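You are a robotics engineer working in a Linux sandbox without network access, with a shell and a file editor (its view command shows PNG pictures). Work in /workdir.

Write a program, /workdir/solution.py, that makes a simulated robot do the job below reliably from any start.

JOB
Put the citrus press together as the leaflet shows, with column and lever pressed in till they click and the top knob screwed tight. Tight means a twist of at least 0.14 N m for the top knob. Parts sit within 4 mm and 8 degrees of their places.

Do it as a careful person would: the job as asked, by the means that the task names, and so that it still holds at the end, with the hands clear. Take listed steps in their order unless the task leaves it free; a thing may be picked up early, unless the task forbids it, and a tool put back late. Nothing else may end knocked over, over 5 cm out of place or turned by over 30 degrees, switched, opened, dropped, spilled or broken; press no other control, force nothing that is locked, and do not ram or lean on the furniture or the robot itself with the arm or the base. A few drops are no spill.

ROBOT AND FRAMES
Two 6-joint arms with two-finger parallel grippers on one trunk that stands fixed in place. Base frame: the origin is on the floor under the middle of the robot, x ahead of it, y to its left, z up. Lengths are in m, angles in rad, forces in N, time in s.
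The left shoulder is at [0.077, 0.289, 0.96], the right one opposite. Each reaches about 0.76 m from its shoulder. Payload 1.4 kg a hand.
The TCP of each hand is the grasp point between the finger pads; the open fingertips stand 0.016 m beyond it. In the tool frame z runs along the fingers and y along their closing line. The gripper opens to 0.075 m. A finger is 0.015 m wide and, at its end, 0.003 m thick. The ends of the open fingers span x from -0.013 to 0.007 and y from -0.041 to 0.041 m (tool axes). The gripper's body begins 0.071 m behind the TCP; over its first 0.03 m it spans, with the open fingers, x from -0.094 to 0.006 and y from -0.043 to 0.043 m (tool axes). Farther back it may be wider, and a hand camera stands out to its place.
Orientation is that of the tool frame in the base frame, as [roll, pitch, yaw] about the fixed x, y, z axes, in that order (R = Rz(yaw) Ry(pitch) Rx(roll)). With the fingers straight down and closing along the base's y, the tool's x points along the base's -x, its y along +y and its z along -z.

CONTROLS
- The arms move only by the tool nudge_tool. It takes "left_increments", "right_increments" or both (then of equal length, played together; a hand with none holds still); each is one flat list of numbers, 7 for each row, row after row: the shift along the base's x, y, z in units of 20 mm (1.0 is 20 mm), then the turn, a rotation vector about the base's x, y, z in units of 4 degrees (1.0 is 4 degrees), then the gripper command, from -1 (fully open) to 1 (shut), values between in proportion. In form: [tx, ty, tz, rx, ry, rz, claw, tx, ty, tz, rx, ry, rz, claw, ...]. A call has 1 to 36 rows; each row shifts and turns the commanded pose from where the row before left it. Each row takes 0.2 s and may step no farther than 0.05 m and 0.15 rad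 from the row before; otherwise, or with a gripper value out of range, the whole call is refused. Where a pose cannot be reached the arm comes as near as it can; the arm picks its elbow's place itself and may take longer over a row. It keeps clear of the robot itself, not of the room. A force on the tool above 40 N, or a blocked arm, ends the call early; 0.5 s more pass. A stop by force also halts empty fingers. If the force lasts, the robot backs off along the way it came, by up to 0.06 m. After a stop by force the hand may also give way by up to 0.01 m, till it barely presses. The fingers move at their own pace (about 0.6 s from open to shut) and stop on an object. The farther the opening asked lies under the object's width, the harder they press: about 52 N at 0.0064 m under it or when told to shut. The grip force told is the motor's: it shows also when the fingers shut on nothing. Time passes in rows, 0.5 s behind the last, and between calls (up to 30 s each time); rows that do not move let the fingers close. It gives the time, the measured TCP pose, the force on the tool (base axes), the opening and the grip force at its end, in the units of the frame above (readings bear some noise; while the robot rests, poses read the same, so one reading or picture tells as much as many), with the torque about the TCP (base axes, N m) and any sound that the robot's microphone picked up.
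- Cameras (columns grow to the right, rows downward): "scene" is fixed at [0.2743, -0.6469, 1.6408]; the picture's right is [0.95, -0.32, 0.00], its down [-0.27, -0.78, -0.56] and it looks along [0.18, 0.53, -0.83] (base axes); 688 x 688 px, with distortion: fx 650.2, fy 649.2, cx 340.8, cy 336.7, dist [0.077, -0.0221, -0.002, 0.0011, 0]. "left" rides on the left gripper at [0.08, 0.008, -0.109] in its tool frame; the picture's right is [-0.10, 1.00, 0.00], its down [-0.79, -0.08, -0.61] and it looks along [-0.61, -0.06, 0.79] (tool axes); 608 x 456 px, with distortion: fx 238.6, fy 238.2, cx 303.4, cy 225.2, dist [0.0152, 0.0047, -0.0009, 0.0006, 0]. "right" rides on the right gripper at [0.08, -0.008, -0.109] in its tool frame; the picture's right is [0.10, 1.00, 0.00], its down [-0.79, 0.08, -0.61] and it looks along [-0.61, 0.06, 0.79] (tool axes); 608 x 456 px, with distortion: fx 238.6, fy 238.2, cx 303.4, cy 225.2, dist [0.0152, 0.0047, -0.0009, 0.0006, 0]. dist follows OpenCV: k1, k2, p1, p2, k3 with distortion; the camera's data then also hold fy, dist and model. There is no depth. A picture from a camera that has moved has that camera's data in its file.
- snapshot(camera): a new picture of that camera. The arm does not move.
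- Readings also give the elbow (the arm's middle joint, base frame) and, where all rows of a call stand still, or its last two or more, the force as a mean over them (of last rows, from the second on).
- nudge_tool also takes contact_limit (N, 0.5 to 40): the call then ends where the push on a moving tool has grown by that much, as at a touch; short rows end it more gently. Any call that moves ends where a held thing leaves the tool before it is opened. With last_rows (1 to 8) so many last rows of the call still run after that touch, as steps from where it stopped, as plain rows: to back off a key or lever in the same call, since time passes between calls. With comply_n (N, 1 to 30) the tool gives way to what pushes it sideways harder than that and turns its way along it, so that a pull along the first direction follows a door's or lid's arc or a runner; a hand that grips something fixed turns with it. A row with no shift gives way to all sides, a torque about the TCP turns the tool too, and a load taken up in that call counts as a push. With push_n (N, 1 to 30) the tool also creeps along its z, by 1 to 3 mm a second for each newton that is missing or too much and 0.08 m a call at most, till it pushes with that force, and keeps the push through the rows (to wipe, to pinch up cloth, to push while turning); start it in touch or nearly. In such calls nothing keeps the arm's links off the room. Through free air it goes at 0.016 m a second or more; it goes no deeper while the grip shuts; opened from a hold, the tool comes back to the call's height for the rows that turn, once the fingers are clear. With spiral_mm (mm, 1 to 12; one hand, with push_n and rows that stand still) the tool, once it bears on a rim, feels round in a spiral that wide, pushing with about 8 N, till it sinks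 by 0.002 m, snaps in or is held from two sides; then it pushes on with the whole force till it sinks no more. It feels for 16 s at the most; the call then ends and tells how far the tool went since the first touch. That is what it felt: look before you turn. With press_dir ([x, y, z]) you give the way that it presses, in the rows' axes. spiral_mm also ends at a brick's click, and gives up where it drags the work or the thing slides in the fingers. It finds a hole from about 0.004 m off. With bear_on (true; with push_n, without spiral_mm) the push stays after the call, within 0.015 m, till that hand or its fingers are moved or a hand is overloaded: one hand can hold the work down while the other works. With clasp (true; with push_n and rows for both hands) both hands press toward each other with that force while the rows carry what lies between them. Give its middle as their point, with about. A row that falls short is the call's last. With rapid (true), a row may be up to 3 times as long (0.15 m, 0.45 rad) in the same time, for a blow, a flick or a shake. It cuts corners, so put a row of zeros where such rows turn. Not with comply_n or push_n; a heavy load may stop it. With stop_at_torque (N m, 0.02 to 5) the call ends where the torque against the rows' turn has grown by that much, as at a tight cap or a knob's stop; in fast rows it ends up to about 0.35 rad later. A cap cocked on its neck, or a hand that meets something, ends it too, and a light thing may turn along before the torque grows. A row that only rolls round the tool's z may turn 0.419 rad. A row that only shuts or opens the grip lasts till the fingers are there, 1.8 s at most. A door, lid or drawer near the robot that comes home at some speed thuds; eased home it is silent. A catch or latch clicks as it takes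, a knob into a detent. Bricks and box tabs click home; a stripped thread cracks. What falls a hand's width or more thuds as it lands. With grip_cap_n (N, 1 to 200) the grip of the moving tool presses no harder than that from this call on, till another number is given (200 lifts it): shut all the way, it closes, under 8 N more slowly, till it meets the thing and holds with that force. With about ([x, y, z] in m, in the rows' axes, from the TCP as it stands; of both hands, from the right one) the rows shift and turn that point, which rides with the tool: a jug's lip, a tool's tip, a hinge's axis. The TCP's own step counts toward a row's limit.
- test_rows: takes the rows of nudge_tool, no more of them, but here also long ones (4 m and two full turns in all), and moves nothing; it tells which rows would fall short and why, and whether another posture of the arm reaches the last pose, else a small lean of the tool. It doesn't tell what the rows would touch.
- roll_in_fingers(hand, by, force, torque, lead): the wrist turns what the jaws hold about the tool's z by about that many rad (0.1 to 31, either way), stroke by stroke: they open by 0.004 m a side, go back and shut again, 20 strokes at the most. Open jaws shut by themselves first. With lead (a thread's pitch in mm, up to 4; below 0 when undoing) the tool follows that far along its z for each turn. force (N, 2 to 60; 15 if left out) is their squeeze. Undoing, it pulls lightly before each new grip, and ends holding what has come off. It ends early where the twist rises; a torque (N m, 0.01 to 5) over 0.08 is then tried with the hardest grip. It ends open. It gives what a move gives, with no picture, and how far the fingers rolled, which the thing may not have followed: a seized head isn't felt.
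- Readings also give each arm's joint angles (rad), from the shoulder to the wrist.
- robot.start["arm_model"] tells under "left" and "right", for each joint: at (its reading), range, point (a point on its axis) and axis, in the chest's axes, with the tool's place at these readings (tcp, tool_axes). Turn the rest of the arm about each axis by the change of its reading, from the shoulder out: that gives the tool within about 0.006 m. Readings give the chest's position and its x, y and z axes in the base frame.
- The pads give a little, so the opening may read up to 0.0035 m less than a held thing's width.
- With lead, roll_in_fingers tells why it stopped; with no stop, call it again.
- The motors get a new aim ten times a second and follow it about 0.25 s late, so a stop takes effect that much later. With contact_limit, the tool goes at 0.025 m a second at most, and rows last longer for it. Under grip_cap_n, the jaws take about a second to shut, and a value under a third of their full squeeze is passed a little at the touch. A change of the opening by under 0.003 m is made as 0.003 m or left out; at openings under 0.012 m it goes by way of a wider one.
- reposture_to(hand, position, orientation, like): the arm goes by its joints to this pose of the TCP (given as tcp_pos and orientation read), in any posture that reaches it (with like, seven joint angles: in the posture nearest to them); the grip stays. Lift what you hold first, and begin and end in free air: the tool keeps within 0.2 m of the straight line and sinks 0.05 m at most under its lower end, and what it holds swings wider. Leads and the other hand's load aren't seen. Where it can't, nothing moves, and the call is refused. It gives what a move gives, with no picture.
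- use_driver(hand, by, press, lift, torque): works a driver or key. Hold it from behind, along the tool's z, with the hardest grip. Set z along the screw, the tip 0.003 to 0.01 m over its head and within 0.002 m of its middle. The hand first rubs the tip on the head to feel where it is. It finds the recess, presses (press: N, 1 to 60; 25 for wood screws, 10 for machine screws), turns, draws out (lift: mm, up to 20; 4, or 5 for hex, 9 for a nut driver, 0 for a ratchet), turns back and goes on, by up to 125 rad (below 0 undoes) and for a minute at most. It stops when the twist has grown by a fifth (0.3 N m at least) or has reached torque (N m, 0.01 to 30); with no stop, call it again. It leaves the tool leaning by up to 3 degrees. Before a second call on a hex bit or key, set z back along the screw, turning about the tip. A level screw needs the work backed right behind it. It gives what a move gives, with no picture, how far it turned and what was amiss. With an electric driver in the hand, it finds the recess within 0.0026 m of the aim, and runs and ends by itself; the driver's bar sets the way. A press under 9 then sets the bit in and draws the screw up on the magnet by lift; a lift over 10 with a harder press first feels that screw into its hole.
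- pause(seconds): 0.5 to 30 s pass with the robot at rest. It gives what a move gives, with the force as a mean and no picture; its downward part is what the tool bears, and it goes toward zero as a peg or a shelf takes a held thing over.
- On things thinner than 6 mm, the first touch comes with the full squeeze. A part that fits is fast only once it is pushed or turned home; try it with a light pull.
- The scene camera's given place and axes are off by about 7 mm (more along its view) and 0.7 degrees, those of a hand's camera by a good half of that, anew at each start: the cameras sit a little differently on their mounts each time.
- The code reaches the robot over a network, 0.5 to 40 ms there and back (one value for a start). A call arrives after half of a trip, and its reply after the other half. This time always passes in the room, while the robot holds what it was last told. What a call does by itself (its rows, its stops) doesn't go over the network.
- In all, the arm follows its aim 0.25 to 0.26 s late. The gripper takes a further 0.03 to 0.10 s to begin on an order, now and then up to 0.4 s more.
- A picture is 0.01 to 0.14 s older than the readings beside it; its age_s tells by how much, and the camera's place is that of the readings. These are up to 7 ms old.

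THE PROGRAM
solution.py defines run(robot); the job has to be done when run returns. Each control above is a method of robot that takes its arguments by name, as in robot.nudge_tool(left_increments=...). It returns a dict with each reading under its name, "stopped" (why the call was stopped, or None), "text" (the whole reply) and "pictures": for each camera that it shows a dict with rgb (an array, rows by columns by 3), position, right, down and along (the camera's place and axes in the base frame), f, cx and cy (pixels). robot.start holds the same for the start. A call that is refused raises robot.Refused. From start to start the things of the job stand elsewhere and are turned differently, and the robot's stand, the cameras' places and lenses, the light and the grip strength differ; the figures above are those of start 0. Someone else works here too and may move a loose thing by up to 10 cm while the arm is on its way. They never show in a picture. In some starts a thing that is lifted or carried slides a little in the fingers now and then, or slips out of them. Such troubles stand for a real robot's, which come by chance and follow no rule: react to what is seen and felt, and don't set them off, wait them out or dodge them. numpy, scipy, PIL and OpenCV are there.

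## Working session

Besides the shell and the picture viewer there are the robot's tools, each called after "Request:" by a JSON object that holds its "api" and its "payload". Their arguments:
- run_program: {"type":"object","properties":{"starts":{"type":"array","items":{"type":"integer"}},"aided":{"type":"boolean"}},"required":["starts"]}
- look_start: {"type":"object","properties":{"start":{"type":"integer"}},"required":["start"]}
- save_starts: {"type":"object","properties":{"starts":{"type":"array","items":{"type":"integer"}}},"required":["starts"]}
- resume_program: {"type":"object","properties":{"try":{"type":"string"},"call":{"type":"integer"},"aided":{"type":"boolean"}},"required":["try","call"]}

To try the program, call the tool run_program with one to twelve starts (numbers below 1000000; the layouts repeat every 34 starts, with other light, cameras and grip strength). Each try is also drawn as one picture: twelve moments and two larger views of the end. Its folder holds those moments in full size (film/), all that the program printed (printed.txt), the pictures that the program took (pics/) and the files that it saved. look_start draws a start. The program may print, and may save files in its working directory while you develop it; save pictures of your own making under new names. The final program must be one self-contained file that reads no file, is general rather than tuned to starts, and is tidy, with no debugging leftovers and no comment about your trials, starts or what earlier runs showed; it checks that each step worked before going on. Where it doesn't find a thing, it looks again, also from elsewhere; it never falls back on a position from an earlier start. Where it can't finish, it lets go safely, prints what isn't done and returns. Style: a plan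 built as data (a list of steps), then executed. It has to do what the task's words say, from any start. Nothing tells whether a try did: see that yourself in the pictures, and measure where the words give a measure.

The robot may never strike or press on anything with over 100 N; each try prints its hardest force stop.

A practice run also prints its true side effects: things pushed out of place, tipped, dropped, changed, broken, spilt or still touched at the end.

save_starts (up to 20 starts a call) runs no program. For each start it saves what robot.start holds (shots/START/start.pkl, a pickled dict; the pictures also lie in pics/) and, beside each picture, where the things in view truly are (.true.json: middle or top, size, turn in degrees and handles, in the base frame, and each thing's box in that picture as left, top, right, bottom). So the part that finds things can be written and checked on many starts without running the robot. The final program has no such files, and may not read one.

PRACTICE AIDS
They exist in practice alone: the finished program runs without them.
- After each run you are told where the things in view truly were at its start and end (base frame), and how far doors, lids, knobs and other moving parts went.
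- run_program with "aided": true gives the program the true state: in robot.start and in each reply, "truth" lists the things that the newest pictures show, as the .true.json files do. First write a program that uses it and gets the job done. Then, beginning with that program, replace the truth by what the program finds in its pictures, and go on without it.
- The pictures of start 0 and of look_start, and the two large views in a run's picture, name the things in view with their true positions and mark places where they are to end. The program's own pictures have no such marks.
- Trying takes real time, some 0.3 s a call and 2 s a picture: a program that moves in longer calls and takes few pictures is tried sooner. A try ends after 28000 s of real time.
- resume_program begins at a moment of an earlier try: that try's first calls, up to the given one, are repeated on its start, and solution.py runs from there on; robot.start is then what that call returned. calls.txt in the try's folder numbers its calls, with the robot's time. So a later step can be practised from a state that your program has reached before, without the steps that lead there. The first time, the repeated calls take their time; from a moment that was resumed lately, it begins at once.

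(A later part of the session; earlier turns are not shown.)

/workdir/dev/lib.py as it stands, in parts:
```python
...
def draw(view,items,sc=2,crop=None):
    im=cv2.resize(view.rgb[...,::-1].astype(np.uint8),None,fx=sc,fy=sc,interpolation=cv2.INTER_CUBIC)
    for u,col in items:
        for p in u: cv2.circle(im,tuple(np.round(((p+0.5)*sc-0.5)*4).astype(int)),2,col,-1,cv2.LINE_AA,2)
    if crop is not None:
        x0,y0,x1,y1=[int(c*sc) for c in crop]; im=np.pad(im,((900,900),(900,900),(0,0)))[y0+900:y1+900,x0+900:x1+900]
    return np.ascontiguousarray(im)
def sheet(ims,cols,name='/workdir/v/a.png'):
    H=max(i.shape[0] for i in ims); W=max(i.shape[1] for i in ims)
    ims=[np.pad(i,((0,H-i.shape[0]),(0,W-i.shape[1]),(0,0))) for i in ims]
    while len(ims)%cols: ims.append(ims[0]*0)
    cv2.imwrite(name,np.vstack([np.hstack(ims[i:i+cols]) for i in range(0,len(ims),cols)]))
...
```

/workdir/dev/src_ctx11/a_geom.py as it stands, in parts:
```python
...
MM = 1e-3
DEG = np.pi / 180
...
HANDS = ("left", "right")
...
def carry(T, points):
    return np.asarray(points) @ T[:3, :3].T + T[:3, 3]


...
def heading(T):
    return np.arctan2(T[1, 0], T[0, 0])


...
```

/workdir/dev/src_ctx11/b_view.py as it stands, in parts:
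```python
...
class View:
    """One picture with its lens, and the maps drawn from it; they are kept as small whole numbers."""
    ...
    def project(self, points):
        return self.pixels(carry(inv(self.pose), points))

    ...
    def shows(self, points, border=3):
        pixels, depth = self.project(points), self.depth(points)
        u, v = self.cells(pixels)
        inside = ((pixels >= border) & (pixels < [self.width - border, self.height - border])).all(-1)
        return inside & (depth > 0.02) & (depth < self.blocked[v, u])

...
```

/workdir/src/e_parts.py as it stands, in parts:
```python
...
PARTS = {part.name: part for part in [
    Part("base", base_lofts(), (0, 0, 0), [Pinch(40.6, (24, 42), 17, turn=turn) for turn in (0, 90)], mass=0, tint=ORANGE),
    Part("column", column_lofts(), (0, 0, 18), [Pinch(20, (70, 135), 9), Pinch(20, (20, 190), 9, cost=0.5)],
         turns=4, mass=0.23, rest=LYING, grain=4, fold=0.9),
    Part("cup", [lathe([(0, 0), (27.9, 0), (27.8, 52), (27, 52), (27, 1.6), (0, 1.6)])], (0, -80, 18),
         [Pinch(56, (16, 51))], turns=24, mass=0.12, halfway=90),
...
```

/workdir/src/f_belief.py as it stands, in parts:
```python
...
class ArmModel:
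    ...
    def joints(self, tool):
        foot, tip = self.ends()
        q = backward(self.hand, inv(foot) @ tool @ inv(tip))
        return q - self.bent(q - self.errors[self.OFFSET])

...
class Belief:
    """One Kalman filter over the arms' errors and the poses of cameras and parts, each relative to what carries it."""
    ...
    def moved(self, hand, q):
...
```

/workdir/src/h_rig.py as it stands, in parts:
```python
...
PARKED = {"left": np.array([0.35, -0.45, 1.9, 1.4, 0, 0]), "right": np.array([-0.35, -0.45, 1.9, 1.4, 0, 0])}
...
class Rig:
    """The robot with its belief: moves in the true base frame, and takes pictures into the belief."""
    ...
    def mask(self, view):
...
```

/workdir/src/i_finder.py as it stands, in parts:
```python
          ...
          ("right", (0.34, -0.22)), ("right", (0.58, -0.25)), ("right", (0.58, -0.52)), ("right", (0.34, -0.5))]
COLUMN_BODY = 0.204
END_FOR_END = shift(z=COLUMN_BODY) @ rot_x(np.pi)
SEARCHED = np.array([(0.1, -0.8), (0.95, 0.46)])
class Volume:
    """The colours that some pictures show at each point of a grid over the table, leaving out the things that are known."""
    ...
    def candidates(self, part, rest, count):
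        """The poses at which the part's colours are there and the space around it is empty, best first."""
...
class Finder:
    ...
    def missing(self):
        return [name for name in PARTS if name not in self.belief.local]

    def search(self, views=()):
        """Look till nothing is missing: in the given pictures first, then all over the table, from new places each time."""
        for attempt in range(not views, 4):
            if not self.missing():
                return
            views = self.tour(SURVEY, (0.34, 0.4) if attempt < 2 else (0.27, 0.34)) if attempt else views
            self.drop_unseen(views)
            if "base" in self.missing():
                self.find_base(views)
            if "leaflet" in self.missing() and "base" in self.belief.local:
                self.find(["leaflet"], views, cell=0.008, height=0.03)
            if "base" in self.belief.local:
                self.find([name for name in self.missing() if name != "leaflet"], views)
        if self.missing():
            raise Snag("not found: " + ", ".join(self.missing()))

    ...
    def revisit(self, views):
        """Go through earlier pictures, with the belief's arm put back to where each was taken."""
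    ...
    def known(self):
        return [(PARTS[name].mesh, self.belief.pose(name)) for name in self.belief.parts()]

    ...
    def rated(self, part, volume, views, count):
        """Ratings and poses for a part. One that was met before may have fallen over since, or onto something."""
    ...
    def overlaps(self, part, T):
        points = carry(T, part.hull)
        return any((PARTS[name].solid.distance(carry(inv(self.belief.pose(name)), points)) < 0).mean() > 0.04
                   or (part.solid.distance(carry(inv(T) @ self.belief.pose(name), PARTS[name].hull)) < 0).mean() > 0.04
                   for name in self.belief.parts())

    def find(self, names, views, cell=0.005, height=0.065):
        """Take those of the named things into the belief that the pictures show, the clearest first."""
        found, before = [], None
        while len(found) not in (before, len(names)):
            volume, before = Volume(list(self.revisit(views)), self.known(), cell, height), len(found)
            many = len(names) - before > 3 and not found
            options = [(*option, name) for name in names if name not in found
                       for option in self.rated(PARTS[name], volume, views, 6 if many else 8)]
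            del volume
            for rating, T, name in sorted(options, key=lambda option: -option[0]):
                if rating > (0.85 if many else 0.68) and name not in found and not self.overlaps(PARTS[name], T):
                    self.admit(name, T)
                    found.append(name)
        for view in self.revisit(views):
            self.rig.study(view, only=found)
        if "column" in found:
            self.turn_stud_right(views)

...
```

```bash
cd /workdir; W=0 dev/lg 057 . 150 | cut -c1-150; ls runs/057*/find_*
```

```text
 595.3 ===== cup
 595.3 search done calls 0
 595.3 best cup right skew 0 cost 0.8 final True w 56 at [-0. 2. 54.] pick (63, 43) place (21, 30) [434.5 -43.4] calls 0
 606.5 SNAG the cup is not where it was
 632.3 among cup 0.0
 632.3 find_among cup False calls 0
 632.3 doubted spring
 632.3 admit spring [640.1 41.3 763.8] up [0. 0. 1.] calls 0
 632.3 admit cup [ 737.8 -332.8 767.7] up [-0.4 -0.9 -0. ] calls 0
 632.3 search done calls 0
 632.3 SHOVE right
 697.2 settle False [ 1.6 -0.2 3.3 -0.2 -0.7 0. ] bias [-0.7 9.2 -7.1 17.2 -2.7 -3. ] calls 3
 765.1 doubted spring
 829.5 admit spring [641.5 43. 763.8] up [0. 0. 1.] calls 0
 899.3 SNAG not found: cup
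 929.6 among cup 0.2443701143555882
 929.6 find_among cup False calls 0
1070.5 doubted spring
1070.5 admit spring [641.4 43.2 763.8] up [0. 0. 1.] calls 0
1070.5 SNAG not found: cup
1121.7 among cup 0.3320804673134985
1121.7 find_among cup False calls 0
1159.9 doubted spring
1216.3 admit spring [638.1 43.3 763.8] up [0. 0. 1.] calls 0
1284.3 doubted spring
1284.3 admit spring [641.1 42.1 763.8] up [0. 0. 1.] calls 0
1284.3 admit cup [ 690.9 -359.7 767.7] up [-0.4 -0.9 -0. ] calls 0
1284.3 search done calls 58
1284.3 SHOVE right
1337.4 settle True [-0.5 -0.5 0.5 0.1 0.1 -0. ] bias [ 0.8 4.7 -2. -4. -0.5 0.2] calls 1
1413.8 doubted spring
1484.5 admit spring [640.9 43.7 763.8] up [0. 0. 1.] calls 0
1545.3 doubted spring
1545.3 admit cup [ 710.5 -311.3 767.7] up [-0.4 -0.9 -0. ] calls 0
1545.3 admit spring [641.3 43.4 763.8] up [0. 0. 1.] calls 0
1545.3 search done calls 60
1545.3 SHOVE right
1582.6 settle True [-0.6 0.3 0. 0.1 0.1 0.1] bias [-0.1 5.2 -6.8 1.1 -0.5 2. ] calls 1
1654.2 doubted spring
1775.5 admit spring [638. 40.4 763.8] up [0. 0. 1.] calls 0
1775.5 SNAG not found: cup
1824.8 among cup 0.0
1824.8 find_among cup False calls 0
1861.3 doubted spring
1931.4 admit spring [640.9 42.3 763.8] up [0. 0. 1.] calls 0
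1993.4 doubted spring
1993.4 admit spring [640.6 42.3 763.8] up [0. 0. 1.] calls 0
1993.4 SNAG not found: cup
2042.0 among cup 0.25999217222433546
2042.0 find_among cup False calls 0
2089.2 doubted spring
2208.5 admit spring [640.4 41.3 763.8] up [0. 0. 1.] calls 0
2208.5 SNAG not found: cup
2258.4 among cup 0.27455605946623596
2258.4 find_among cup False calls 0
2258.4 doubted spring
2308.0 admit spring [641. 42.3 763.8] up [0. 0. 1.] calls 0
2374.3 doubted spring
2374.3 admit spring [641.1 42.9 763.8] up [0. 0. 1.] calls 0
2431.1 SNAG not found: cup
2455.9 among cup 0.25278706301751613
2455.9 find_among cup False calls 0
2455.9 doubted spring
2506.2 admit spring [640.4 41.6 763.8] up [0. 0. 1.] calls 0
2576.4 admit cup [ 731.9 -252.5 767.7] up [-0.4 -0.9 -0. ] calls 0
2576.4 search done calls 40
2576.4 SHOVE right
2610.7 settle True [ 0.2 -0.1 -0.9 0. 0.1 0.1] bias [ 0.2 1.8 4.3 -2.9 0.7 -0. ] calls 2
2684.4 doubted spring
2739.6 admit spring [640.4 42.4 763.8] up [0. 0. 1.] calls 0
2803.7 SNAG not found: cup
2836.6 among cup 0.2622108940306117
2836.6 find_among cup False calls 0
2836.6 admit cup [ 375.7 -172.6 768.5] up [ 0.1 -0.1 1. ] calls 0
2836.6 search done calls 0
2836.6 best cup right skew 0 cost 0.6 final True w 56 at [ 0. -6. 46.] pick (6, 46) place (36, 45) [434.4 -42.7] calls 0
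2852.1 SNAG the cup is not where it was
2874.7 doubted spring
2927.7 admit cup [ 726.6 -215.6 767.7] up [-0.4 -0.9 -0. ] calls 0
2927.7 admit spring [640.3 41.9 763.8] up [0. 0. 1.] calls 0
2927.7 search done calls 19
2927.7 SHOVE right
2982.4 settle True [0.1 0.5 1.4 0.1 0. 0. ] bias [0. 0. 0. 0. 0. 0.] calls 0
3019.0 admit cup [ 723.8 -176.6 767.7] up [-0.4 -0.9 -0. ] calls 0
3019.0 search done calls 0
3019.0 SHOVE right
3056.2 settle False [-2.4 -1. -4.1 -0.2 0.5 -0. ] bias [ 4.7 11. 15.4 40. 4.6 -4.1] calls 3
3092.5 admit cup [ 709.6 -139.7 767.7] up [-0.4 -0.9 -0. ] calls 0
3092.5 search done calls 0
3092.5 SHOVE right
3123.8 settle True [ 0.2 -0.1 -0.8 -0.1 0.3 0.1] bias [-0.7 -2.8 2.3 9.4 -1.5 -1.7] calls 3
3159.5 admit cup [ 680.1 -101.4 767.7] up [-0.4 -0.9 -0. ] calls 0
3159.5 search done calls 0
3159.5 SHOVE right
3188.3 settle False [ 9.1 1.8 17.5 0.9 -3.2 0.1] bias [ 0.5 21.2 14.8 36.6 2.5 8.8] calls 3
3224.6 admit cup [ 679.9 -101.1 767.7] up [-0.4 -0.9 -0. ] calls 0
3224.6 search done calls 0
3224.6 by_table cup right cost 6.3 calls 0
3224.6 best cup right skew -48 cost 6.3 final False w 56 at [ 0. -2. 30.] pick (113, 56) place (156, -35) [357. 119.8] calls 0
3262.1 settle True [-0.4 1.7 0.1 -0.2 0.1 0.2] bias [0. 0. 0. 0. 0. 0.] calls 0
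3263.7 settle True [ 0.4 -0.5 1. -0.1 -0.1 0.2] bias [0. 0. 0. 0. 0. 0.] calls 0
3266.8 take cup opening 73.5 inhand [ -3.7 1.6 0.5 -7.4 -47. -1. ] F [-0.3 -0.2 -2. ] dz 15.9 calls 11
3293.7 settle True [ 0.8 1.7 -0.8 0. -0.2 0.3] bias [ 2.1 2.9 -1.3 2.4 1.3 2.3] calls 1
3298.2 by_table cup right cost 6.2 calls 0
3298.2 best cup right skew -48 cost 6.2 final False w 56 at [-0. 2. 30.] pick (108, 56) place (156, -35) [357. 119.8] calls 0
3325.4 settle True [ 0.2 1.3 0. -0.1 0.3 0. ] bias [ 2.1 2.9 -1.3 2.4 1.3 2.3] calls 0
3328.4 settle True [ 0.8 -0.1 0.1 -0.1 -0. -0. ] bias [ 1.2 4.3 5.1 -4.6 3.1 3.9] calls 2
3332.2 take cup opening 73.5 inhand [ 2.9 -0.8 0.3 6.3 43.7 -1.2] F [12.8 1.8 -3.2] dz 12.4 calls 12
3356.1 settle True [-0.5 2.1 -0.4 0. -0.2 0.1] bias [ 2.1 5.3 5.9 -4.4 1.3 4. ] calls 1
3360.0 by_table cup right cost 5.9 calls 0
3360.0 best cup right skew -12 cost 5.9 final False w 56 at [-0. 8. 32.] pick (97, 58) place (156, -35) [357. 119.8] calls 0
3379.0 settle True [-0.8 1.3 -2.5 0.2 0.2 0.1] bias [ 2.1 5.3 5.9 -4.4 1.3 4. ] calls 0
3382.6 settle False [-1.7 1.6 -2.4 0.1 0.1 0.2] bias [-1.3 -0.6 0.6 -2.4 3.5 1.7] calls 3
3388.5 take cup opening 54.3 inhand [-0.2 3.7 0.8 0.3 -0.4 -0.1] F [-0.6 -0.5 -1.1] dz 15.0 calls 14
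3388.5 by_table cup right cost 1.6 calls 0
3388.5 best cup right skew 0 cost 1.6 final False w 56 at [-0.2 11.7 32.8] pick (86, 58) place (156, -35) [357. 119.8] calls 0
3405.8 settle True [ 0.7 -0.8 0.2 -0.3 0. -0.1] bias [-0. 1.8 0.1 3.3 3.6 3.3] calls 1
3409.9 SNAG no grasp brings the cup to its seat
3439.2 doubted spring
3439.2 admit cup [357.7 118.8 766. ] up [-0. 0. -1.] calls 0
3553.6 admit spring [640.7 43.2 763.8] up [0. 0. 1.] calls 0
3553.6 search done calls 39
3553.6 by_table cup left cost 2.0 calls 0
3553.6 best cup left skew 0 cost 2.0 final False w 56 at [-0. 8. 24.] pick (-11, 50) place (81, -40) [375.3 239.3] calls 0
3600.3 settle True [-0.4 0.5 0.3 0.1 0.1 0. ] bias [0. 0. 0. 0. 0. 0.] calls 0
3601.9 settle True [-0.2 1.2 0.1 0. -0.1 0. ] bias [0. 0. 0. 0. 0. 0.] calls 0
3605.7 take cup opening 55.7 inhand [-0. 4. 1.7 -1.2 0. 0. ] F [ 2.3 -2.3 -3.8] dz 7.3 calls 10
3605.7 by_table cup left cost 1.6 calls 0
3605.7 best cup left skew 0 cost 1.6 final False w 56 at [-0. 12. 25.7] pick (-12, 49) place (81, -41) [375.3 239.3] calls 0
3624.2 settle True [-1.1 -0.6 -0.6 0.3 0.1 -0.2] bias [-1.7 -0.2 -0.6 0.7 2.3 -1.9] calls 1
3628.3 best cup left skew 0 cost 0.4 final True w 56 at [-0. 8. 40.] pick (-98, -35) place (-39, 55) [434. -42.7] calls 0
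3642.2 settle True [ 0.9 1. -0.1 -0.2 -0.2 0.3] bias [-1.7 -0.2 -0.6 0.7 2.3 -1.9] calls 0
3643.6 settle True [ 0.1 -0.2 1.2 -0.2 -0. -0.2] bias [-1.7 -0.2 -0.6 0.7 2.3 -1.9] calls 0
3647.2 take cup opening 55.7 inhand [ 0. 0.1 0.7 -0.3 -0.3 -0.1] F [ 3.8 -3.6 -3. ] dz 6.1 calls 10
3647.2 best cup left skew 0 cost 0.0 final True w 56 at [ 0. 8.1 40.7] pick (-99, -36) place (-39, 55) [434.3 -44.5] calls 0
3662.1 watch True [-178.2 -203. 74.5] calls 1
3665.2 settle True [-0.4 -0.6 -0.3 0.2 -0.1 0. ] bias [-3.6 3.5 -4.8 5.7 5.5 -3.8] calls 3
3666.3 z 2 off [-0.4 -1.7 1.8 -0.2 -0. -0.2] F [0.1 0.1 0.7] push 0
3667.2 z 0 off [-0.3 -0.7 -0.6 -0.3 0.3 0. ] F [0.3 1.3 4.1] push 4
3670.7 z 0 off [ 0.4 1. -1.6 0.5 0.1 0. ] F 
3670.7 DONE cup off [ 0.4 1. -1.6 0.5 0.1 0. ]
3672.5 CHECKPOINT fit cup 1339
3681.6 END wall 3983 calls 1341 MB 609
runs/057_start553/find_1000.pkl
runs/057_start553/find_1019.pkl
runs/057_start553/find_1039.pkl
runs/057_start553/find_1051.pkl
runs/057_start553/find_1066.pkl
runs/057_start553/find_1085.pkl
runs/057_start553/find_1106.pkl
runs/057_start553/find_1130.pkl
runs/057_start553/find_1153.pkl
runs/057_start553/find_1176.pkl
runs/057_start553/find_1253.pkl
runs/057_start553/find_1273.pkl
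runs/057_start553/find_1292.pkl
runs/057_start553/find_312.pkl
runs/057_start553/find_334.pkl
runs/057_start553/find_354.pkl
runs/057_start553/find_374.pkl
runs/057_start553/find_395.pkl
runs/057_start553/find_406.pkl
runs/057_start553/find_426.pkl
runs/057_start553/find_445.pkl
runs/057_start553/find_467.pkl
runs/057_start553/find_478.pkl
runs/057_start553/find_497.pkl
runs/057_start553/find_516.pkl
runs/057_start553/find_536.pkl
runs/057_start553/find_558.pkl
runs/057_start553/find_577.pkl
runs/057_start553/find_598.pkl
runs/057_start553/find_618.pkl
runs/057_start553/find_638.pkl
runs/057_start553/find_657.pkl
runs/057_start553/find_677.pkl
runs/057_start553/find_697.pkl
runs/057_start553/find_708.pkl
runs/057_start553/find_727.pkl
runs/057_start553/find_748.pkl
runs/057_start553/find_767.pkl
runs/057_start553/find_778.pkl
runs/057_start553/find_798.pkl
runs/057_start553/find_818.pkl
runs/057_start553/find_837.pkl
runs/057_start553/find_848.pkl
runs/057_start553/find_867.pkl
runs/057_start553/find_888.pkl
runs/057_start553/find_907.pkl
runs/057_start553/find_918.pkl
runs/057_start553/find_937.pkl
runs/057_start553/find_958.pkl
runs/057_start553/find_980.pkl
```

```bash
cd /workdir; cat dev/lib.py; cat dev/rs.py; sed -n 1,295p src/b_view.py
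```

```text
import sys,glob,pickle
sys.path.insert(0,'/workdir/dev')
for f in sorted(glob.glob('/workdir/src/*.py')): exec(compile(open(f).read(),f,'exec'))
_vi=View.__init__
def _v(s,c,p): _vi(s,c,p); s.rgb=np.asarray(p['rgb'],np.uint8)
View.__init__=_v
def log(*a): print(*a)
np.set_printoptions(precision=2,suppress=True,linewidth=170)
def draw(view,items,sc=2,crop=None):
    im=cv2.resize(view.rgb[...,::-1].astype(np.uint8),None,fx=sc,fy=sc,interpolation=cv2.INTER_CUBIC)
    for u,col in items:
        for p in u: cv2.circle(im,tuple(np.round(((p+0.5)*sc-0.5)*4).astype(int)),2,col,-1,cv2.LINE_AA,2)
    if crop is not None:
        x0,y0,x1,y1=[int(c*sc) for c in crop]; im=np.pad(im,((900,900),(900,900),(0,0)))[y0+900:y1+900,x0+900:x1+900]
    return np.ascontiguousarray(im)
def sheet(ims,cols,name='/workdir/v/a.png'):
    H=max(i.shape[0] for i in ims); W=max(i.shape[1] for i in ims)
    ims=[np.pad(i,((0,H-i.shape[0]),(0,W-i.shape[1]),(0,0))) for i in ims]
    while len(ims)%cols: ims.append(ims[0]*0)
    cv2.imwrite(name,np.vstack([np.hstack(ims[i:i+cols]) for i in range(0,len(ims),cols)]))
def label(im,s): cv2.putText(im,str(s),(3,14),0,0.5,(0,255,0),1); return im
import json,time,hashlib,os
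import cadm
NAME={k:(v if v!='ring' else 'ring arm') for k,v in cadm.NAME.items()}
def layout(s):
    T={}
    for f in glob.glob(f'/workdir/shots/{s}/pics/*.true.json'):
        for t in json.load(open(f))['things']:
            if t['name'] in NAME: T[NAME[t['name']]]=cadm.truepose(t)
    T.setdefault('leaflet',pickle.load(open('/workdir/dev/leaf.pkl','rb'))[s])
    return T
def cached():
    key=open('/workdir/dev/gkey').read().strip(); f=f'/workdir/dev/gr_{key}.pkl'
    if not os.path.exists(f): pickle.dump({n:p.grasps for n,p in PARTS.items() if p.pinches},open(f,'wb'))
    for n,g in pickle.load(open(f,'rb')).items(): PARTS[n].__dict__['grasps']=g
def azt(T): 
    z=T[:3,2]; x=-T[:3,0]; y=T[:3,1]; out=np.cross(y,UP); return round(np.arctan2(out[1],out[0])/DEG),round(np.arctan2(z@unit(out),-z[2])/DEG)

def state(f):
    cam,rgb,focal,middle,lens,told,b,op,truth=pickle.load(open(f,'rb'))
    v=View(cam,dict(rgb=rgb,f=focal[0],fy=focal[1],cx=middle[0],cy=middle[1],dist=lens,position=told[:3,3],right=told[:3,0],down=told[:3,1],along=told[:3,2]))
    B=Belief(); arms=b.pop('arms'); B.__dict__.update(b)
    for h in HANDS: B.arms[h].__dict__.update(arms[h])
    r=Rig.__new__(Rig); r.belief=B; r.reply={h+'_opening':op[h] for h in HANDS}; r.mask(v); return r,v,truth
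def tw(A,B): t=twist_between(A,B); return np.r_[t[:3]*1e3,t[3:]/DEG]
# replay of a search: state(run, look) + views of snapshot calls a..b
from sr import *
def replay(run,look,a,b):
    R='/workdir/runs/'+run; fs=sorted(glob.glob(R+'/pics/*.png'),key=lambda f:int(f.split('/')[-1].split('_')[0]))
    snaps=[int(l.split()[0]) for l in open(R+'/calls.txt') if 'snapshot' in l]
    mv=[(int(l.split()[1]),l.split()[2],np.array(re.search(r'\[(.*?)\]',l).group(1).split(),float),float(re.search(r' op (\S+)',l)[1])) for l in open(R+'/moves.txt')]
    r,_,_=state(glob.glob(f'{R}/o/{look:04d}_*.pkl')[0]); B=r.belief; r.missed=dict.fromkeys(PARTS,0)
    for h in HANDS: B.arms[h].mass=B.arms[h].load=0
    views=[]; fs=fs[len(fs)-len(snaps):]
    for f,n in zip(fs,snaps):
        if not a<=n<=b: continue
        for h in HANDS:
            m=[x for x in mv if x[0]<n and x[1]==h[0]][-1]; B.moved(h,m[2]); r.reply[h+'_opening']=m[3]*MM
        v=View(f.split('_')[-1][:-4],pic(f)); v.posture=r.joints(v.camera) if v.camera in HANDS else None; r.mask(v); v.n=n
        if v.tints is not None: views.append(v)
    F=Finder(r); F.met=set(PARTS)
    return r,F,views
if __name__=='__main__':
    run,look,a,b,name=sys.argv[1:6]
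    r,F,views=replay(run,int(look),int(a),int(b)); r.belief.forget(name); part=PARTS[name]
    print([(v.n,v.camera) for v in views])
    vol=Volume(list(F.revisit(views)),F.known(),0.005,0.065)
    for rest in part.falls:
        for T in vol.candidates(part,rest,8): print('cand',rest[2,:3],carry(T,part.mesh.centre)*1e3,round(heading(T)/DEG))
    O=sorted(F.rated(part,vol,views,8),key=lambda o:-o[0])
    for rating,T in O[:6]: print('%.2f'%rating,carry(T,part.mesh.centre)*1e3,T[2,:3],round(heading(T)/DEG),F.overlaps(part,T))
    if O:
        T=O[0][1]; sheet([draw(v,[(v.project(carry(T,v.trace(part.mesh,T).points)),(0,255,0))],2,np.r_[v.project(carry(T,part.mesh.centre))-95,v.project(carry(T,part.mesh.centre))+95].round()) for v in F.clearest(part,T,views)],4)


# ---------------------------------------------------------------- pictures

ORANGE, RED, BLACK, GREY, PAPER, NOT_WOOD = range(6)
SPREADS = (1, 2, 3, 5)


def ramp(value, low, high):
    return np.clip((value - low) / (high - low), 0, 1)


class View:
    """One picture with its lens, and the maps drawn from it; they are kept as small whole numbers."""

    TONE, LIGHT, TINT = np.float32(1 / 4096), np.float32(1 / 60000), np.float32(1 / 255)

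    def __init__(self, camera, picture):
        self.camera = camera
        rgb = np.asarray(picture["rgb"], np.float32)
        self.height, self.width = rgb.shape[:2]
        self.focal = np.array([picture["f"], picture.get("fy", picture["f"])])
        self.middle = np.array([picture["cx"], picture["cy"]])
        self.lens = np.asarray(picture.get("dist", np.zeros(5)), float)
        u, _, vt = np.linalg.svd(np.array([picture[k] for k in ("right", "down", "along")]).T)
        self.told = pose(picture["position"], u @ vt)
        self.pose = self.told
        self.blocked, self.posture = np.full((self.height, self.width), 9.0, np.float16), None
        r, g, b = np.moveaxis(np.log(rgb + 22), 2, 0)
        chroma = cv2.GaussianBlur(np.dstack([2.2 * (r - g), 1.2 * (g - b)]), (0, 0), 0.8)
        self.tones = (np.dstack([cv2.GaussianBlur(0.4 * r + 0.45 * g + 0.15 * b, (0, 0), 0.55), chroma]) / self.TONE).astype(np.int16)
        self.light = (cv2.GaussianBlur(((rgb + 14) / 269) ** 2.4, (0, 0), 0.55) / self.LIGHT).astype(np.uint16)

    def pixels(self, local):
        depth = np.maximum(local[..., 2], 0.01)
        x, y = local[..., 0] / depth, local[..., 1] / depth
        k1, k2, p1, p2, k3 = self.lens
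        r2 = np.minimum(x * x + y * y, 2.8 if self.camera != "scene" else 1.0)
        gain = 1 + r2 * (k1 + r2 * (k2 + r2 * k3))
        bent = np.stack([x * gain + 2 * p1 * x * y + p2 * (r2 + 2 * x * x),
                         y * gain + p1 * (r2 + 2 * y * y) + 2 * p2 * x * y], -1)
        return bent * self.focal + self.middle

    def project(self, points):
        return self.pixels(carry(inv(self.pose), points))

    def depth(self, points):
        return (points - self.pose[:3, 3]) @ self.pose[:3, 2]

    def on_table(self, stride):
        """Where the rays of a grid of pixels meet the level of the table top."""
        grid = np.dstack(np.meshgrid(np.arange(0, self.width, stride), np.arange(0, self.height, stride))).astype(float)
        flat = (grid - self.middle) / self.focal
        for _ in range(3):
            flat -= (self.pixels(np.dstack([flat, np.ones(flat.shape[:2])])) - grid) / self.focal
        rays = flat @ self.pose[:3, :2].T + self.pose[:3, 2]
        return self.pose[:2, 3] + rays[..., :2] * (TABLE_TOP - self.pose[2, 3]) / np.minimum(rays[..., 2:], -0.01)

    def cells(self, pixels):
        return np.moveaxis(np.round(np.clip(pixels, 0, np.float32([self.width - 1, self.height - 1]))).astype(np.int32), -1, 0)

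    def shows(self, points, border=3):
        pixels, depth = self.project(points), self.depth(points)
        u, v = self.cells(pixels)
        inside = ((pixels >= border) & (pixels < [self.width - border, self.height - border])).all(-1)
        return inside & (depth > 0.02) & (depth < self.blocked[v, u])

    def block(self, pieces, balls):
        """Note how far one sees at each pixel before the robot's own meshes and balls are in the way."""
        patches = []
        for mesh, T in pieces:
            corners = carry(T, mesh.points)[mesh.faces]
            depth = self.depth(corners)
            ahead = depth.max(1) > 0.012
            patches += zip(depth[ahead].min(1), self.project(corners[ahead]))
        around = np.arange(12) * np.pi / 6
        for centre, radius in zip(*balls):
            ray = unit(centre - self.pose[:3, 3])
            side = unit(np.cross(ray, self.pose[:3, 1] + 0.01))
            if self.depth(centre) > radius:
                rim = centre + 1.1 * radius * (np.outer(np.cos(around), side) + np.outer(np.sin(around), np.cross(ray, side)))
                patches.append((self.depth(centre) - radius, self.project(rim)))
        blocked = np.full((self.height, self.width), 9.0, np.float32)
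        for depth, outline in sorted(patches, key=lambda patch: -patch[0]):
            cv2.fillConvexPoly(blocked, np.round(np.clip(outline, -3000, 3000)).astype(np.int32), float(depth))
        self.blocked = cv2.erode(blocked, cv2.getStructuringElement(cv2.MORPH_ELLIPSE, (7, 7))).astype(np.float16)

    @cached_property
    def tints(self):
        """How far each pixel belongs to each colour class, judged against the wood around it."""
        spots, tones, free = self.on_table(3), self.tones * self.TONE, self.blocked > 8
        sample = tones[::3, ::3][((spots > TABLE_MIDDLE[0]) & (spots < TABLE_MIDDLE[1])).all(2) & free[::3, ::3]]
        sample = sample[(sample[:, 1] > 0.12) & (sample[:, 1] < 0.75) & (sample[:, 2] > 0.15)]
        if len(sample) < 55:
            return None
        wood = np.median(sample, 0)
        for width in (0.2, 0.15, 0.15):
            like = np.exp(-0.5 * (((sample - wood) / [2 * width, width, width]) ** 2).sum(1))
            wood = like @ sample / like.sum()
        for reach in (40, 14):
            like = np.exp(-0.5 * (((tones - np.float32(wood)) / np.float32([0.22, 0.09, 0.09])) ** 2).sum(2)) * free
            wood = ((cv2.GaussianBlur(tones * like[..., None], (0, 0), reach) + 0.02 * np.float32(wood))
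                    / (cv2.GaussianBlur(like, (0, 0), reach)[..., None] + 0.02))
        bright, red, yellow = np.moveaxis(tones - wood, 2, 0)
        odd = ramp(np.sqrt((bright / 0.2) ** 2 + (red / 0.12) ** 2 + (yellow / 0.1) ** 2), 0.6, 1.4)
        warm, orange = ramp(red, 0.2, 0.45), ramp(yellow - 0.1 * red, -0.04, 0.04)
        return np.dstack([(share / self.TINT).astype(np.uint8) for share in (
            warm * orange, warm * (1 - orange), (1 - warm) * ramp(-bright, 0.3, 0.65), (1 - warm) * odd,
            ramp(bright, -0.1, 0.15) * ramp(-red, 0.1, 0.2), odd)])

    def clear_of(self, pieces):
        """The pixels that show none of these meshes."""
        covered = np.zeros((self.height, self.width), np.uint8)
        for mesh, T in pieces:
            corners = carry(T, mesh.points)[mesh.faces[mesh.facing(carry(inv(T), self.pose[:3, 3]))]]
            for outline in np.round(np.clip(self.project(corners[self.depth(corners).min(1) > 0.012]), -3000, 3000)):
                cv2.fillConvexPoly(covered, outline.astype(np.int32), 1)
        return cv2.dilate(covered, np.ones((5, 5), np.uint8)) == 0

    @cached_property
    def edge_maps(self):
        """By spread: how clearly an edge runs that near each pixel, for eight directions of its normal. The wide ones are halved."""
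        gx, gy = (cv2.Sobel(self.tones, cv2.CV_32F, *d) * self.TONE / 8 for d in ((1, 0), (0, 1)))
        xx, xy, yy = (cv2.GaussianBlur((a * b).sum(2), (0, 0), 0.6) for a, b in ((gx, gx), (gx, gy), (gy, gy)))
        size = np.sqrt((xx - yy) ** 2 + 4 * xy * xy) + 1e-9
        clear = size / (size + 0.035 ** 2) * size / (xx + yy + 1e-9)
        sharp = [(255 * clear * np.maximum(((xx - yy) * np.cos(a) + 2 * xy * np.sin(a)) / size, 0) ** 2).astype(np.uint8)
                 for a in np.arange(8, dtype=np.float32) * np.pi / 4]
        maps = {}
        for spread in SPREADS:
            disc, stride = cv2.getStructuringElement(cv2.MORPH_ELLIPSE, (2 * spread + 1,) * 2), min(spread, 2)
            maps[spread] = np.stack([cv2.GaussianBlur(cv2.dilate(m, disc), (0, 0), 0.7 * spread)[::stride, ::stride] for m in sharp])
        return maps

    def trace(self, mesh, T, covers=(), spacing=3.0):
        """Points along the lines that the mesh at pose T draws in this picture, as a Trace."""
        eye = carry(inv(T), self.pose[:3, 3])
        edges = mesh.contour(eye)
        ends = self.project(carry(T, mesh.points[edges]))
        length = np.minimum(np.linalg.norm(ends[:, 1] - ends[:, 0], axis=1), 900) + 1e-9
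        total = np.cumsum(length)
        run = np.arange(spacing / 2, total[-1] if len(total) else 0, spacing)
        which = np.searchsorted(total, run)
        part = 1 - (total[which] - run) / length[which]
        edges = edges[which]
        a, b = mesh.points[edges[:, 0]], mesh.points[edges[:, 1]]
        trace = Trace(points=a + (b - a) * part[:, None], along=unit(b - a), edges=edges, part=part)
        world = carry(T, trace.points)
        keep = self.shows(world)
        for cover, at in [(mesh, T), *covers]:
            if keep.any():
                back = inv(at)
                keep[keep] = ~cover.hides(carry(back, self.pose[:3, 3]), carry(back, world[keep]))
        return trace.only(keep)

    def place(self, trace, T):
        """A trace's pixels and edge normals, and how the pixels move with a twist of the mesh about T's origin."""
        world = carry(T, trace.points)
        local = carry(inv(self.pose), world)
        pixels = self.pixels(local)
        slope = np.stack([(self.pixels(local + d) - pixels) / 1e-5 for d in self.pose[:3, :3] * 1e-5], -1)
        along = unit(np.einsum("nij,nj->ni", slope, trace.along @ T[:3, :3].T))
        return pixels, along[:, ::-1] * [1, -1], np.dstack([slope, np.cross((world - T[:3, 3])[:, None], slope)])

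    def strength(self, pixels, normals, spread):
        """How clearly an edge with the given normal runs within the spread of each pixel."""
        bins = np.round(np.arctan2(normals[..., 1], normals[..., 0]) * 8 / np.pi).astype(int) % 8
        u, v = self.cells(pixels + 0.5 * (spread > 1)) // min(spread, 2)
        return self.edge_maps[spread][bins, v, u] / 255

    def crossings(self, pixels, normals, reach, width=1):
        """The edges met along each normal, in a band of some width: their offsets in pixels and their clearness (four each)."""
        steps = np.arange(-reach - 2.5, reach + 2.6, 0.5)
        line = pixels[:, None] + steps[:, None] * normals[:, None]
        along = (normals[:, ::-1] * [1, -1])[:, None]
        band, light = (np.array([cv2.remap(layer, (line + 1.2 * k * along).astype(np.float32), None, cv2.INTER_CUBIC,
                                           borderMode=cv2.BORDER_REPLICATE) for k in range(-width, width + 1)]) * scale
                       for layer, scale in ((self.tones, self.TONE), (self.light, self.LIGHT)))
        mean, light = band.mean(0)[:, 3:-3], light.mean(0)
        rise = np.linalg.norm(mean[:, 2:] - mean[:, :-2], axis=2)
        slant = np.linalg.norm(band[-width:].mean(0) - band[:width].mean(0), axis=2)[:, 5:-5] / (1.2 * width + 1.2)
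        mid = rise[:, 1:-1]
        clear = mid ** 2 / (mid ** 2 + 0.04 ** 2) * np.exp(-3 * (slant / (mid + 1e-6)) ** 2) * np.minimum(mid / 0.25, 1) ** 0.3
        clear *= (mid > rise[:, :-2]) & (mid >= rise[:, 2:]) & (mid > 0.015)
        best = np.argsort(-clear, axis=1)[:, :4]
        clear = np.take_along_axis(clear, best, 1)
        return np.where(clear > 0, steps[0] + 0.5 * steepest(light, best + 5), 0), clear


def steepest(light, near):
    """Where profiles of linear light are steepest near the given samples. A lens blurs in linear light, so edges lie there."""
    rows, window = np.arange(len(light))[:, None, None], near[..., None] + np.arange(-4, 5)
    slope = light[rows, window + 1] - light[rows, window - 1]
    slope = (slope * (slope[:, :, 4] / (light[rows[..., 0], near] + 0.01) ** 2)[:, :, None]).sum(-1)
    left, mid, right = slope[..., :-2], slope[..., 1:-1], slope[..., 2:]
    peak = (mid >= left) & (mid >= right)
    places = np.arange(-3, 4) + np.where(peak, 0.5 * (left - right) / np.minimum(left - 2 * mid + right, -1e-12), 9)
    place = np.take_along_axis(places, abs(places).argmin(-1)[..., None], -1)[..., 0]
    return near + np.where(peak.any(-1), place, np.sign(right - left)[..., 3])


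class Trace:
    def __init__(self, **columns):
        self.__dict__.update(columns)

    def __len__(self):
        return len(self.points)

    def only(self, keep):
        return Trace(**{name: column[keep] for name, column in self.__dict__.items()})


def matched(offsets, clear, width):
    """For each point the likeliest offset and its weight, for a model that is right to within the width."""
    vote = clear * np.exp(-0.5 * (offsets / width) ** 2)
    best = vote.argmax(1)[:, None]
    return np.take_along_axis(offsets, best, 1)[:, 0], vote.max(1) / (vote.sum(1) + 0.12)


def lever_arm(offset):
    """Turns a twist about one point into the same twist about a point at this offset from it."""
    return np.block([[np.eye(3), -skew(offset)], [np.zeros((3, 3)), np.eye(3)]])


def spread_of(shifts, turns):
    return np.diag(np.r_[np.broadcast_to(shifts, 3) * MM, np.broadcast_to(turns, 3) * DEG] ** 2)


class Fit:
    """The twist that lays a mesh's lines onto a picture's edges, given where the mesh is expected and how surely."""

    def __init__(self, view, mesh, T, doubt, covers=()):
        self.view, self.mesh, self.expected, self.doubt, self.covers = view, mesh, T, doubt, covers
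        self.twist, self.left, self.support, self.surprise, self.seen = np.zeros(6), doubt, 0.0, 0.0, 0
        self.prior = np.linalg.inv(doubt)
        self.trace = view.trace(mesh, T, covers)
        if len(self.trace) < 12:
            return
        self.seen = len(self.trace)
        pixels, normals, motion = view.place(self.trace, T)
        across = np.einsum("ni,nij->nj", normals, motion)
        blur = np.sqrt(np.percentile(np.einsum("ni,ij,nj->n", across, doubt, across), 85))
        starts = self.guesses(pixels, normals, motion, blur) if blur > 1.3 else [self.twist]
        tries = [self.refined(twist, self.trace, (2.0, 1.2, 0.8)) for twist in starts]
        twist = max(tries, key=lambda one: one[2] - self.penalty(one[0]))[0]
        self.trace = view.trace(mesh, nudged(T, twist), covers, 2.5)
        self.seen = len(self.trace)
        if self.seen >= 12:
            self.twist, self.left, self.support = self.refined(twist, self.trace, (1.2, 0.9, 0.8, 0.8))
            self.surprise = np.sqrt(self.twist @ self.prior @ self.twist)

    @property
    def pose(self):
        return nudged(self.expected, self.twist)

    def penalty(self, twists):
        return 0.006 * np.einsum("...i,ij,...j->...", twists, self.prior, twists)

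    def guesses(self, pixels, normals, motion, blur):
        """A few twists to start from, found by drawing ever closer round the best of many."""
        chance = np.random.default_rng(0)
        some = slice(None, None, 1 + len(pixels) // 150)
        root = np.linalg.cholesky(self.doubt)
        kept, scale = np.zeros((1, 6)), 1.5
        while True:
            count = 4000 if blur * scale > 12 else 900
            twists = np.vstack([kept, kept[chance.integers(len(kept), size=count)] + scale * chance.normal(size=(count, 6)) @ root.T])
            moved = np.float32(pixels[some]) + np.einsum("nij,kj->kni", np.float32(motion[some]), np.float32(twists))
            spread = max(k for k in SPREADS if k <= max(blur * scale / 3.5, 1))
            order = np.argsort(self.penalty(twists) - self.view.strength(moved, normals[some], spread).mean(1))[:250]
            chosen = [order[0]]
            for k in order:
                apart = np.sqrt((((moved[chosen] - moved[k]) * normals[some]).sum(2) ** 2).mean(1))
                if apart.min() > 0.9 * spread and len(chosen) < 8:
                    chosen.append(k)
            kept, scale = twists[chosen], scale / 2.6
            if blur * scale < 1.2:
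                return [np.zeros(6), *kept[:4]]

    def refined(self, twist, trace, widths):
        centre = carry(self.expected, trace.points.mean(0))
        away = centre - self.view.pose[:3, 3]
        floor = spread_of(0.1 + 0.4 * np.linalg.norm(away), 0.15)
        floor[:3, :3] += np.outer(away, away) * 0.004 ** 2
        back = lever_arm(self.expected[:3, 3] - centre)
        for width in widths:
            pixels, normals, motion = self.view.place(trace, nudged(self.expected, twist))
            offsets, clear = self.view.crossings(pixels, normals, int(2 * width + 1.5), self.mesh.grain)
            miss, weight = matched(offsets, clear, width)
            rows = np.einsum("ni,nij->nj", normals, motion)
            weighted = rows.T * weight / (1.5 * max(width, 1) ** 2)
            soften = np.linalg.inv(np.eye(6) + weighted @ rows @ back @ floor @ back.T)
            left = np.linalg.inv(self.prior + soften @ weighted @ rows)
            twist = left @ soften @ weighted @ (miss + rows @ twist)
        return twist, (left + left.T) / 2, (clear * np.exp(-0.5 * (offsets / 0.9) ** 2)).max(1).mean()
```

```bash
cd /workdir; cat > dev/ff.py <<'E'
# offline re-search from a find_N.pkl
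from lib import *
def load(f):
    vs,b,op,names=pickle.load(open(f,'rb'))
    B=Belief(); arms=b.pop('arms'); B.__dict__.update(b)
    for h in HANDS: B.arms[h].__dict__.update(arms[h])
    r=Rig.__new__(Rig); r.belief=B; r.reply={h+'_opening':op[h] for h in HANDS}; r.missed=dict.fromkeys(PARTS,0)
    now={h:r.joints(h) for h in HANDS}; views=[]
    for cam,rgb,focal,middle,lens,told,post in vs:
        v=View(cam,dict(rgb=rgb,f=focal[0],fy=focal[1],cx=middle[0],cy=middle[1],dist=lens,position=told[:3,3],right=told[:3,0],down=told[:3,1],along=told[:3,2]))
        v.posture=post
        for h in HANDS: B.moved(h,post if h==cam else PARKED[h])
        r.mask(v); views.append(v)
    for h in HANDS: B.moved(h,now[h])
    F=Finder(r); F.met=set(PARTS)
    return r,F,views,names
if __name__=='__main__':
    r,F,views,names=load(sys.argv[1]); name=sys.argv[2]; part=PARTS[name]; spot=np.array([float(x) for x in sys.argv[3:6]])*MM
    print(names,[v.camera for v in views])
    vol=Volume(list(F.revisit(views)),F.known(),0.005,0.065)
    print('table at spot',vol.table[tuple(np.round((spot[:2]-vol.low[:2])/vol.cell).astype(int))])
    for rest in part.falls:
        for T in vol.candidates(part,rest,8): print('cand',rest[2,:3],carry(T,part.mesh.centre)*1e3,round(heading(T)/DEG))
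    O=sorted(F.rated(part,vol,views,8),key=lambda o:-o[0])
    for rating,T in O[:6]: print('%.2f'%rating,carry(T,part.mesh.centre)*1e3,T[2,:3],round(heading(T)/DEG),F.overlaps(part,T))
    ims=[]
    for v in views:
        if v.shows(spot[None])[0]:
            c=v.project(spot); ims.append(draw(v,[],3,np.r_[c-50,c+50].round()))
    sheet(ims,5)
E
cd dev; time python ff.py ../runs/057_start553/find_354.pkl cup 691 -360 768
```

```text
['cup', 'spring'] ['scene', 'left', 'left', 'left', 'left', 'right', 'right', 'right', 'right']
table at spot 1
cand [0. 0. 1.] [ 695. -365.  766.] 0
cand [0. 0. 1.] [635.  30. 766.] 0
cand [0. 0. 1.] [650.  50. 766.] 0
cand [0. 0. 1.] [ 720. -360.  766.] 0
cand [0. 0. 1.] [ 695. -340.  766.] 0
cand [0. 0. 1.] [ 670. -360.  766.] 0
cand [0. 0. 1.] [625.  55. 766.] 0
cand [0. 0. 1.] [ 920. -245.  766.] 0
cand [-0.  0. -1.] [ 695. -360.  766.] 180
cand [-0.  0. -1.] [655.  45. 766.] 180
cand [-0.  0. -1.] [635.  30. 766.] 180
cand [-0.  0. -1.] [ 720. -365.  766.] 180
cand [-0.  0. -1.] [ 690. -385.  766.] 180
cand [-0.  0. -1.] [280. 265. 766.] 180
cand [-0.  0. -1.] [ 670. -365.  766.] 180
cand [-0.  0. -1.] [ 915. -250.  766.] 180
cand [-0.42 -0.91 -0.  ] [ 695.   -365.    767.74] -104
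cand [-0.42 -0.91 -0.  ] [ 690.   -370.    767.74] 157
cand [-0.42 -0.91 -0.  ] [ 690.   -365.    767.74] 91
cand [-0.42 -0.91 -0.  ] [650.    45.   767.74] -88
cand [-0.42 -0.91 -0.  ] [ 690.   -365.    767.74] -25
cand [-0.42 -0.91 -0.  ] [650.    35.   767.74] -154
cand [-0.42 -0.91 -0.  ] [650.    50.   767.74] -25
cand [-0.42 -0.91 -0.  ] [ 720.   -370.    767.74] -88
0.67 [ 692.18 -360.1   767.74] [-0.42 -0.91 -0.  ] -109 False
0.61 [ 693.64 -360.89  767.74] [-0.42 -0.91 -0.  ] 71 False
0.56 [ 694.18 -360.23  765.95] [-0.39 -0.92 -0.  ] -109 False
0.52 [ 694.49 -360.19  765.95] [-0.43 -0.9   0.02] 72 False
0.30 [650.    45.   767.74] [-0.42 -0.91 -0.  ] -88 False
0.29 [ 695. -365.  766.] [0. 0. 1.] 0 False
real	0m7.916s
user	0m7.949s
sys	0m0.236s
```

View /workdir/v/a.png

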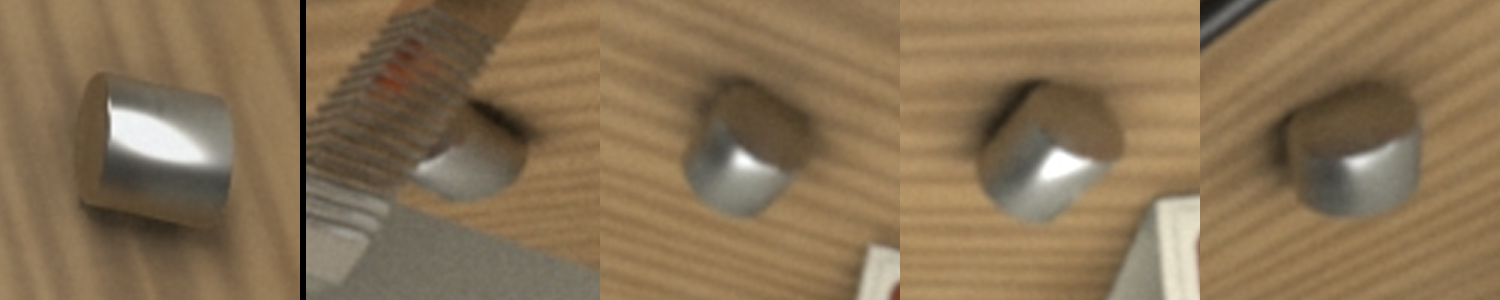

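```bash
cd /workdir; python - <<'E'
import re
p='src/i_finder.py'; s=open(p).read()
s=s.replace('''        """Look till nothing is missing: in the given pictures first, then all over the table, from new places each time."""
''','''        """Look till nothing is missing: in the given pictures first, then all over the table, from new places each time and
        content with a fainter match."""
''')
s=s.replace('''self.find([name for name in self.missing() if name != "leaflet"], views)''','''self.find([name for name in self.missing() if name != "leaflet"], views, need=NEEDED[attempt])''')
s=s.replace("for attempt in range(not views, 4):","for attempt in range(not views, len(NEEDED)):")
s=s.replace("def find(self, names, views, cell=0.005, height=0.065):","def find(self, names, views, cell=0.005, height=0.065, need=0.68):")
s=s.replace("if rating > (0.85 if many else 0.68) and","if rating > (0.85 if many else need) and")
s=s.replace("COLUMN_BODY = 0.204\n","NEEDED = (0.68, 0.66, 0.6, 0.55)\nCOLUMN_BODY = 0.204\n")
open(p,'w').write(s)
E
cd dev; for n in 334 374 395 426 497 516 558 577 598 867 888 907; do echo == $n; python ff.py ../runs/057_start553/find_$n.pkl cup 691 -360 768 | grep -v cand | sed -n '1p;3,6p'; done
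```

```text
== 334
['cup'] ['scene', 'right', 'right']
0.64 [ 692.09 -359.64  767.74] [-0.42 -0.91 -0.  ] -110 False
0.57 [ 694.04 -358.97  767.74] [-0.42 -0.91 -0.  ] 70 False
0.53 [ 693.11 -358.7   763.96] [-0.47 -0.88 -0.03] -111 False
0.28 [ 700. -360.  766.] [0. 0. 1.] 0 False
== 374
['cup', 'spring'] ['scene', 'left', 'left', 'left', 'left', 'right', 'right', 'right', 'right']
0.62 [ 691.98 -357.57  767.74] [-0.42 -0.91 -0.  ] -111 False
0.56 [ 691.94 -359.79  767.74] [-0.42 -0.91 -0.  ] 70 False
0.52 [ 693.22 -357.97  767.33] [-0.41 -0.91  0.03] -110 False
0.45 [ 692.59 -359.13  764.95] [-0.45 -0.89  0.04] 71 False
== 395
['cup'] ['scene', 'left', 'left', 'left', 'left', 'right', 'right', 'right', 'right']
0.65 [ 376.79 -190.11  766.  ] [0. 0. 1.] -1 True
0.61 [ 692.03 -359.87  767.74] [-0.42 -0.91 -0.  ] -110 False
0.60 [ 692.38 -359.42  767.74] [-0.42 -0.91 -0.  ] -110 False
0.60 [ 691.92 -359.9   767.74] [-0.42 -0.91 -0.  ] 70 False
== 426
['cup'] ['scene', 'left', 'left', 'left', 'left', 'right', 'right', 'right', 'right']
0.61 [ 693.97 -360.98  767.74] [-0.42 -0.91 -0.  ] -111 False
0.57 [ 691.89 -359.88  767.74] [-0.42 -0.91 -0.  ] 70 False
0.56 [ 691.16 -359.98  767.74] [-0.42 -0.91 -0.  ] 70 False
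0.52 [ 696.06 -359.1   764.26] [-0.42 -0.91 -0.02] -111 False
== 497
['cup', 'spring'] ['scene', 'left', 'left', 'left', 'left', 'right', 'right', 'right', 'right']
0.64 [ 690.77 -359.86  767.74] [-0.42 -0.91 -0.  ] -110 False
0.58 [ 691.87 -359.76  767.74] [-0.42 -0.91 -0.  ] 70 False
0.53 [ 693.47 -359.93  765.5 ] [-0.4  -0.92  0.01] -110 False
0.48 [ 692.66 -359.03  764.75] [-0.44 -0.9   0.04] 71 False
== 516
['cup', 'spring'] ['scene', 'left', 'left', 'left', 'left', 'right', 'right', 'right', 'right']
0.64 [ 692.29 -358.72  767.74] [-0.42 -0.91 -0.  ] -110 False
0.59 [ 692.04 -359.74  767.74] [-0.42 -0.91 -0.  ] 70 False
0.54 [ 693.33 -359.41  766.78] [-0.4  -0.91  0.  ] -110 False
0.31 [650.    45.   767.74] [-0.42 -0.91 -0.  ] -88 False
== 558
['cup'] ['scene', 'left', 'right', 'right']
0.51 [ 708.86 -312.14  764.62] [-0.43 -0.9  -0.01] -115 False
0.48 [ 725.   -320.    767.74] [-0.42 -0.91 -0.  ] -104 False
0.44 [ 710.   -320.    767.74] [-0.42 -0.91 -0.  ] 91 False
0.32 [ 720. -320.  766.] [0. 0. 1.] 0 False
== 577
['cup', 'spring'] ['scene', 'left', 'left', 'left', 'left', 'right', 'right', 'right', 'right']
0.61 [ 709.54 -313.9   767.74] [-0.42 -0.91 -0.  ] -115 False
0.51 [ 710.89 -313.16  765.3 ] [-0.43 -0.9  -0.01] -115 False
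0.43 [ 710.   -320.    767.74] [-0.42 -0.91 -0.  ] 91 False
0.30 [ 710. -315.  766.] [-0.  0. -1.] 180 False
== 598
['cup', 'spring'] ['scene', 'left', 'left', 'left', 'left', 'right', 'right', 'right', 'right']
0.48 [ 710.   -320.    767.74] [-0.42 -0.91 -0.  ] 91 False
0.36 [650.    50.   767.74] [-0.42 -0.91 -0.  ] -38 False
0.34 [ 710.   -320.    772.74] [-0.42 -0.91 -0.  ] 91 False
0.32 [660.  50. 766.] [-0.  0. -1.] 180 False
== 867
['cup', 'spring'] ['scene', 'left', 'left', 'left', 'left', 'right', 'right', 'right', 'right']
0.55 [ 730.98 -251.17  767.74] [-0.42 -0.91 -0.  ] -117 False
0.51 [ 730.53 -251.66  767.74] [-0.42 -0.91 -0.  ] 64 False
0.45 [ 731.86 -250.18  764.82] [-0.44 -0.9  -0.02] -117 False
0.40 [ 730.46 -251.69  768.58] [-0.42 -0.91  0.03] 65 False
== 888
['cup', 'spring'] ['scene', 'left', 'left', 'left', 'left', 'right', 'right', 'right', 'right']
0.63 [ 732.17 -250.54  767.74] [-0.42 -0.91 -0.  ] -117 False
0.52 [ 732.4  -250.33  767.43] [-0.38 -0.92 -0.01] -117 False
0.28 [ 925.   -240.    767.74] [-0.42 -0.91 -0.  ] -88 True
0.27 [ 715.   -250.    767.74] [-0.42 -0.91 -0.  ] -25 False
== 907
['cup'] ['scene', 'left', 'left', 'left', 'left', 'right', 'right', 'right', 'right']
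0.63 [ 729.26 -250.23  767.74] [-0.42 -0.91 -0.  ] -116 False
0.54 [ 730.17 -251.32  766.79] [-0.45 -0.9   0.01] -115 False
0.32 [ 720.   -255.    767.74] [-0.42 -0.91 -0.  ] 41 False
0.28 [ 725. -250.  766.] [0. 0. 1.] 0 False
```

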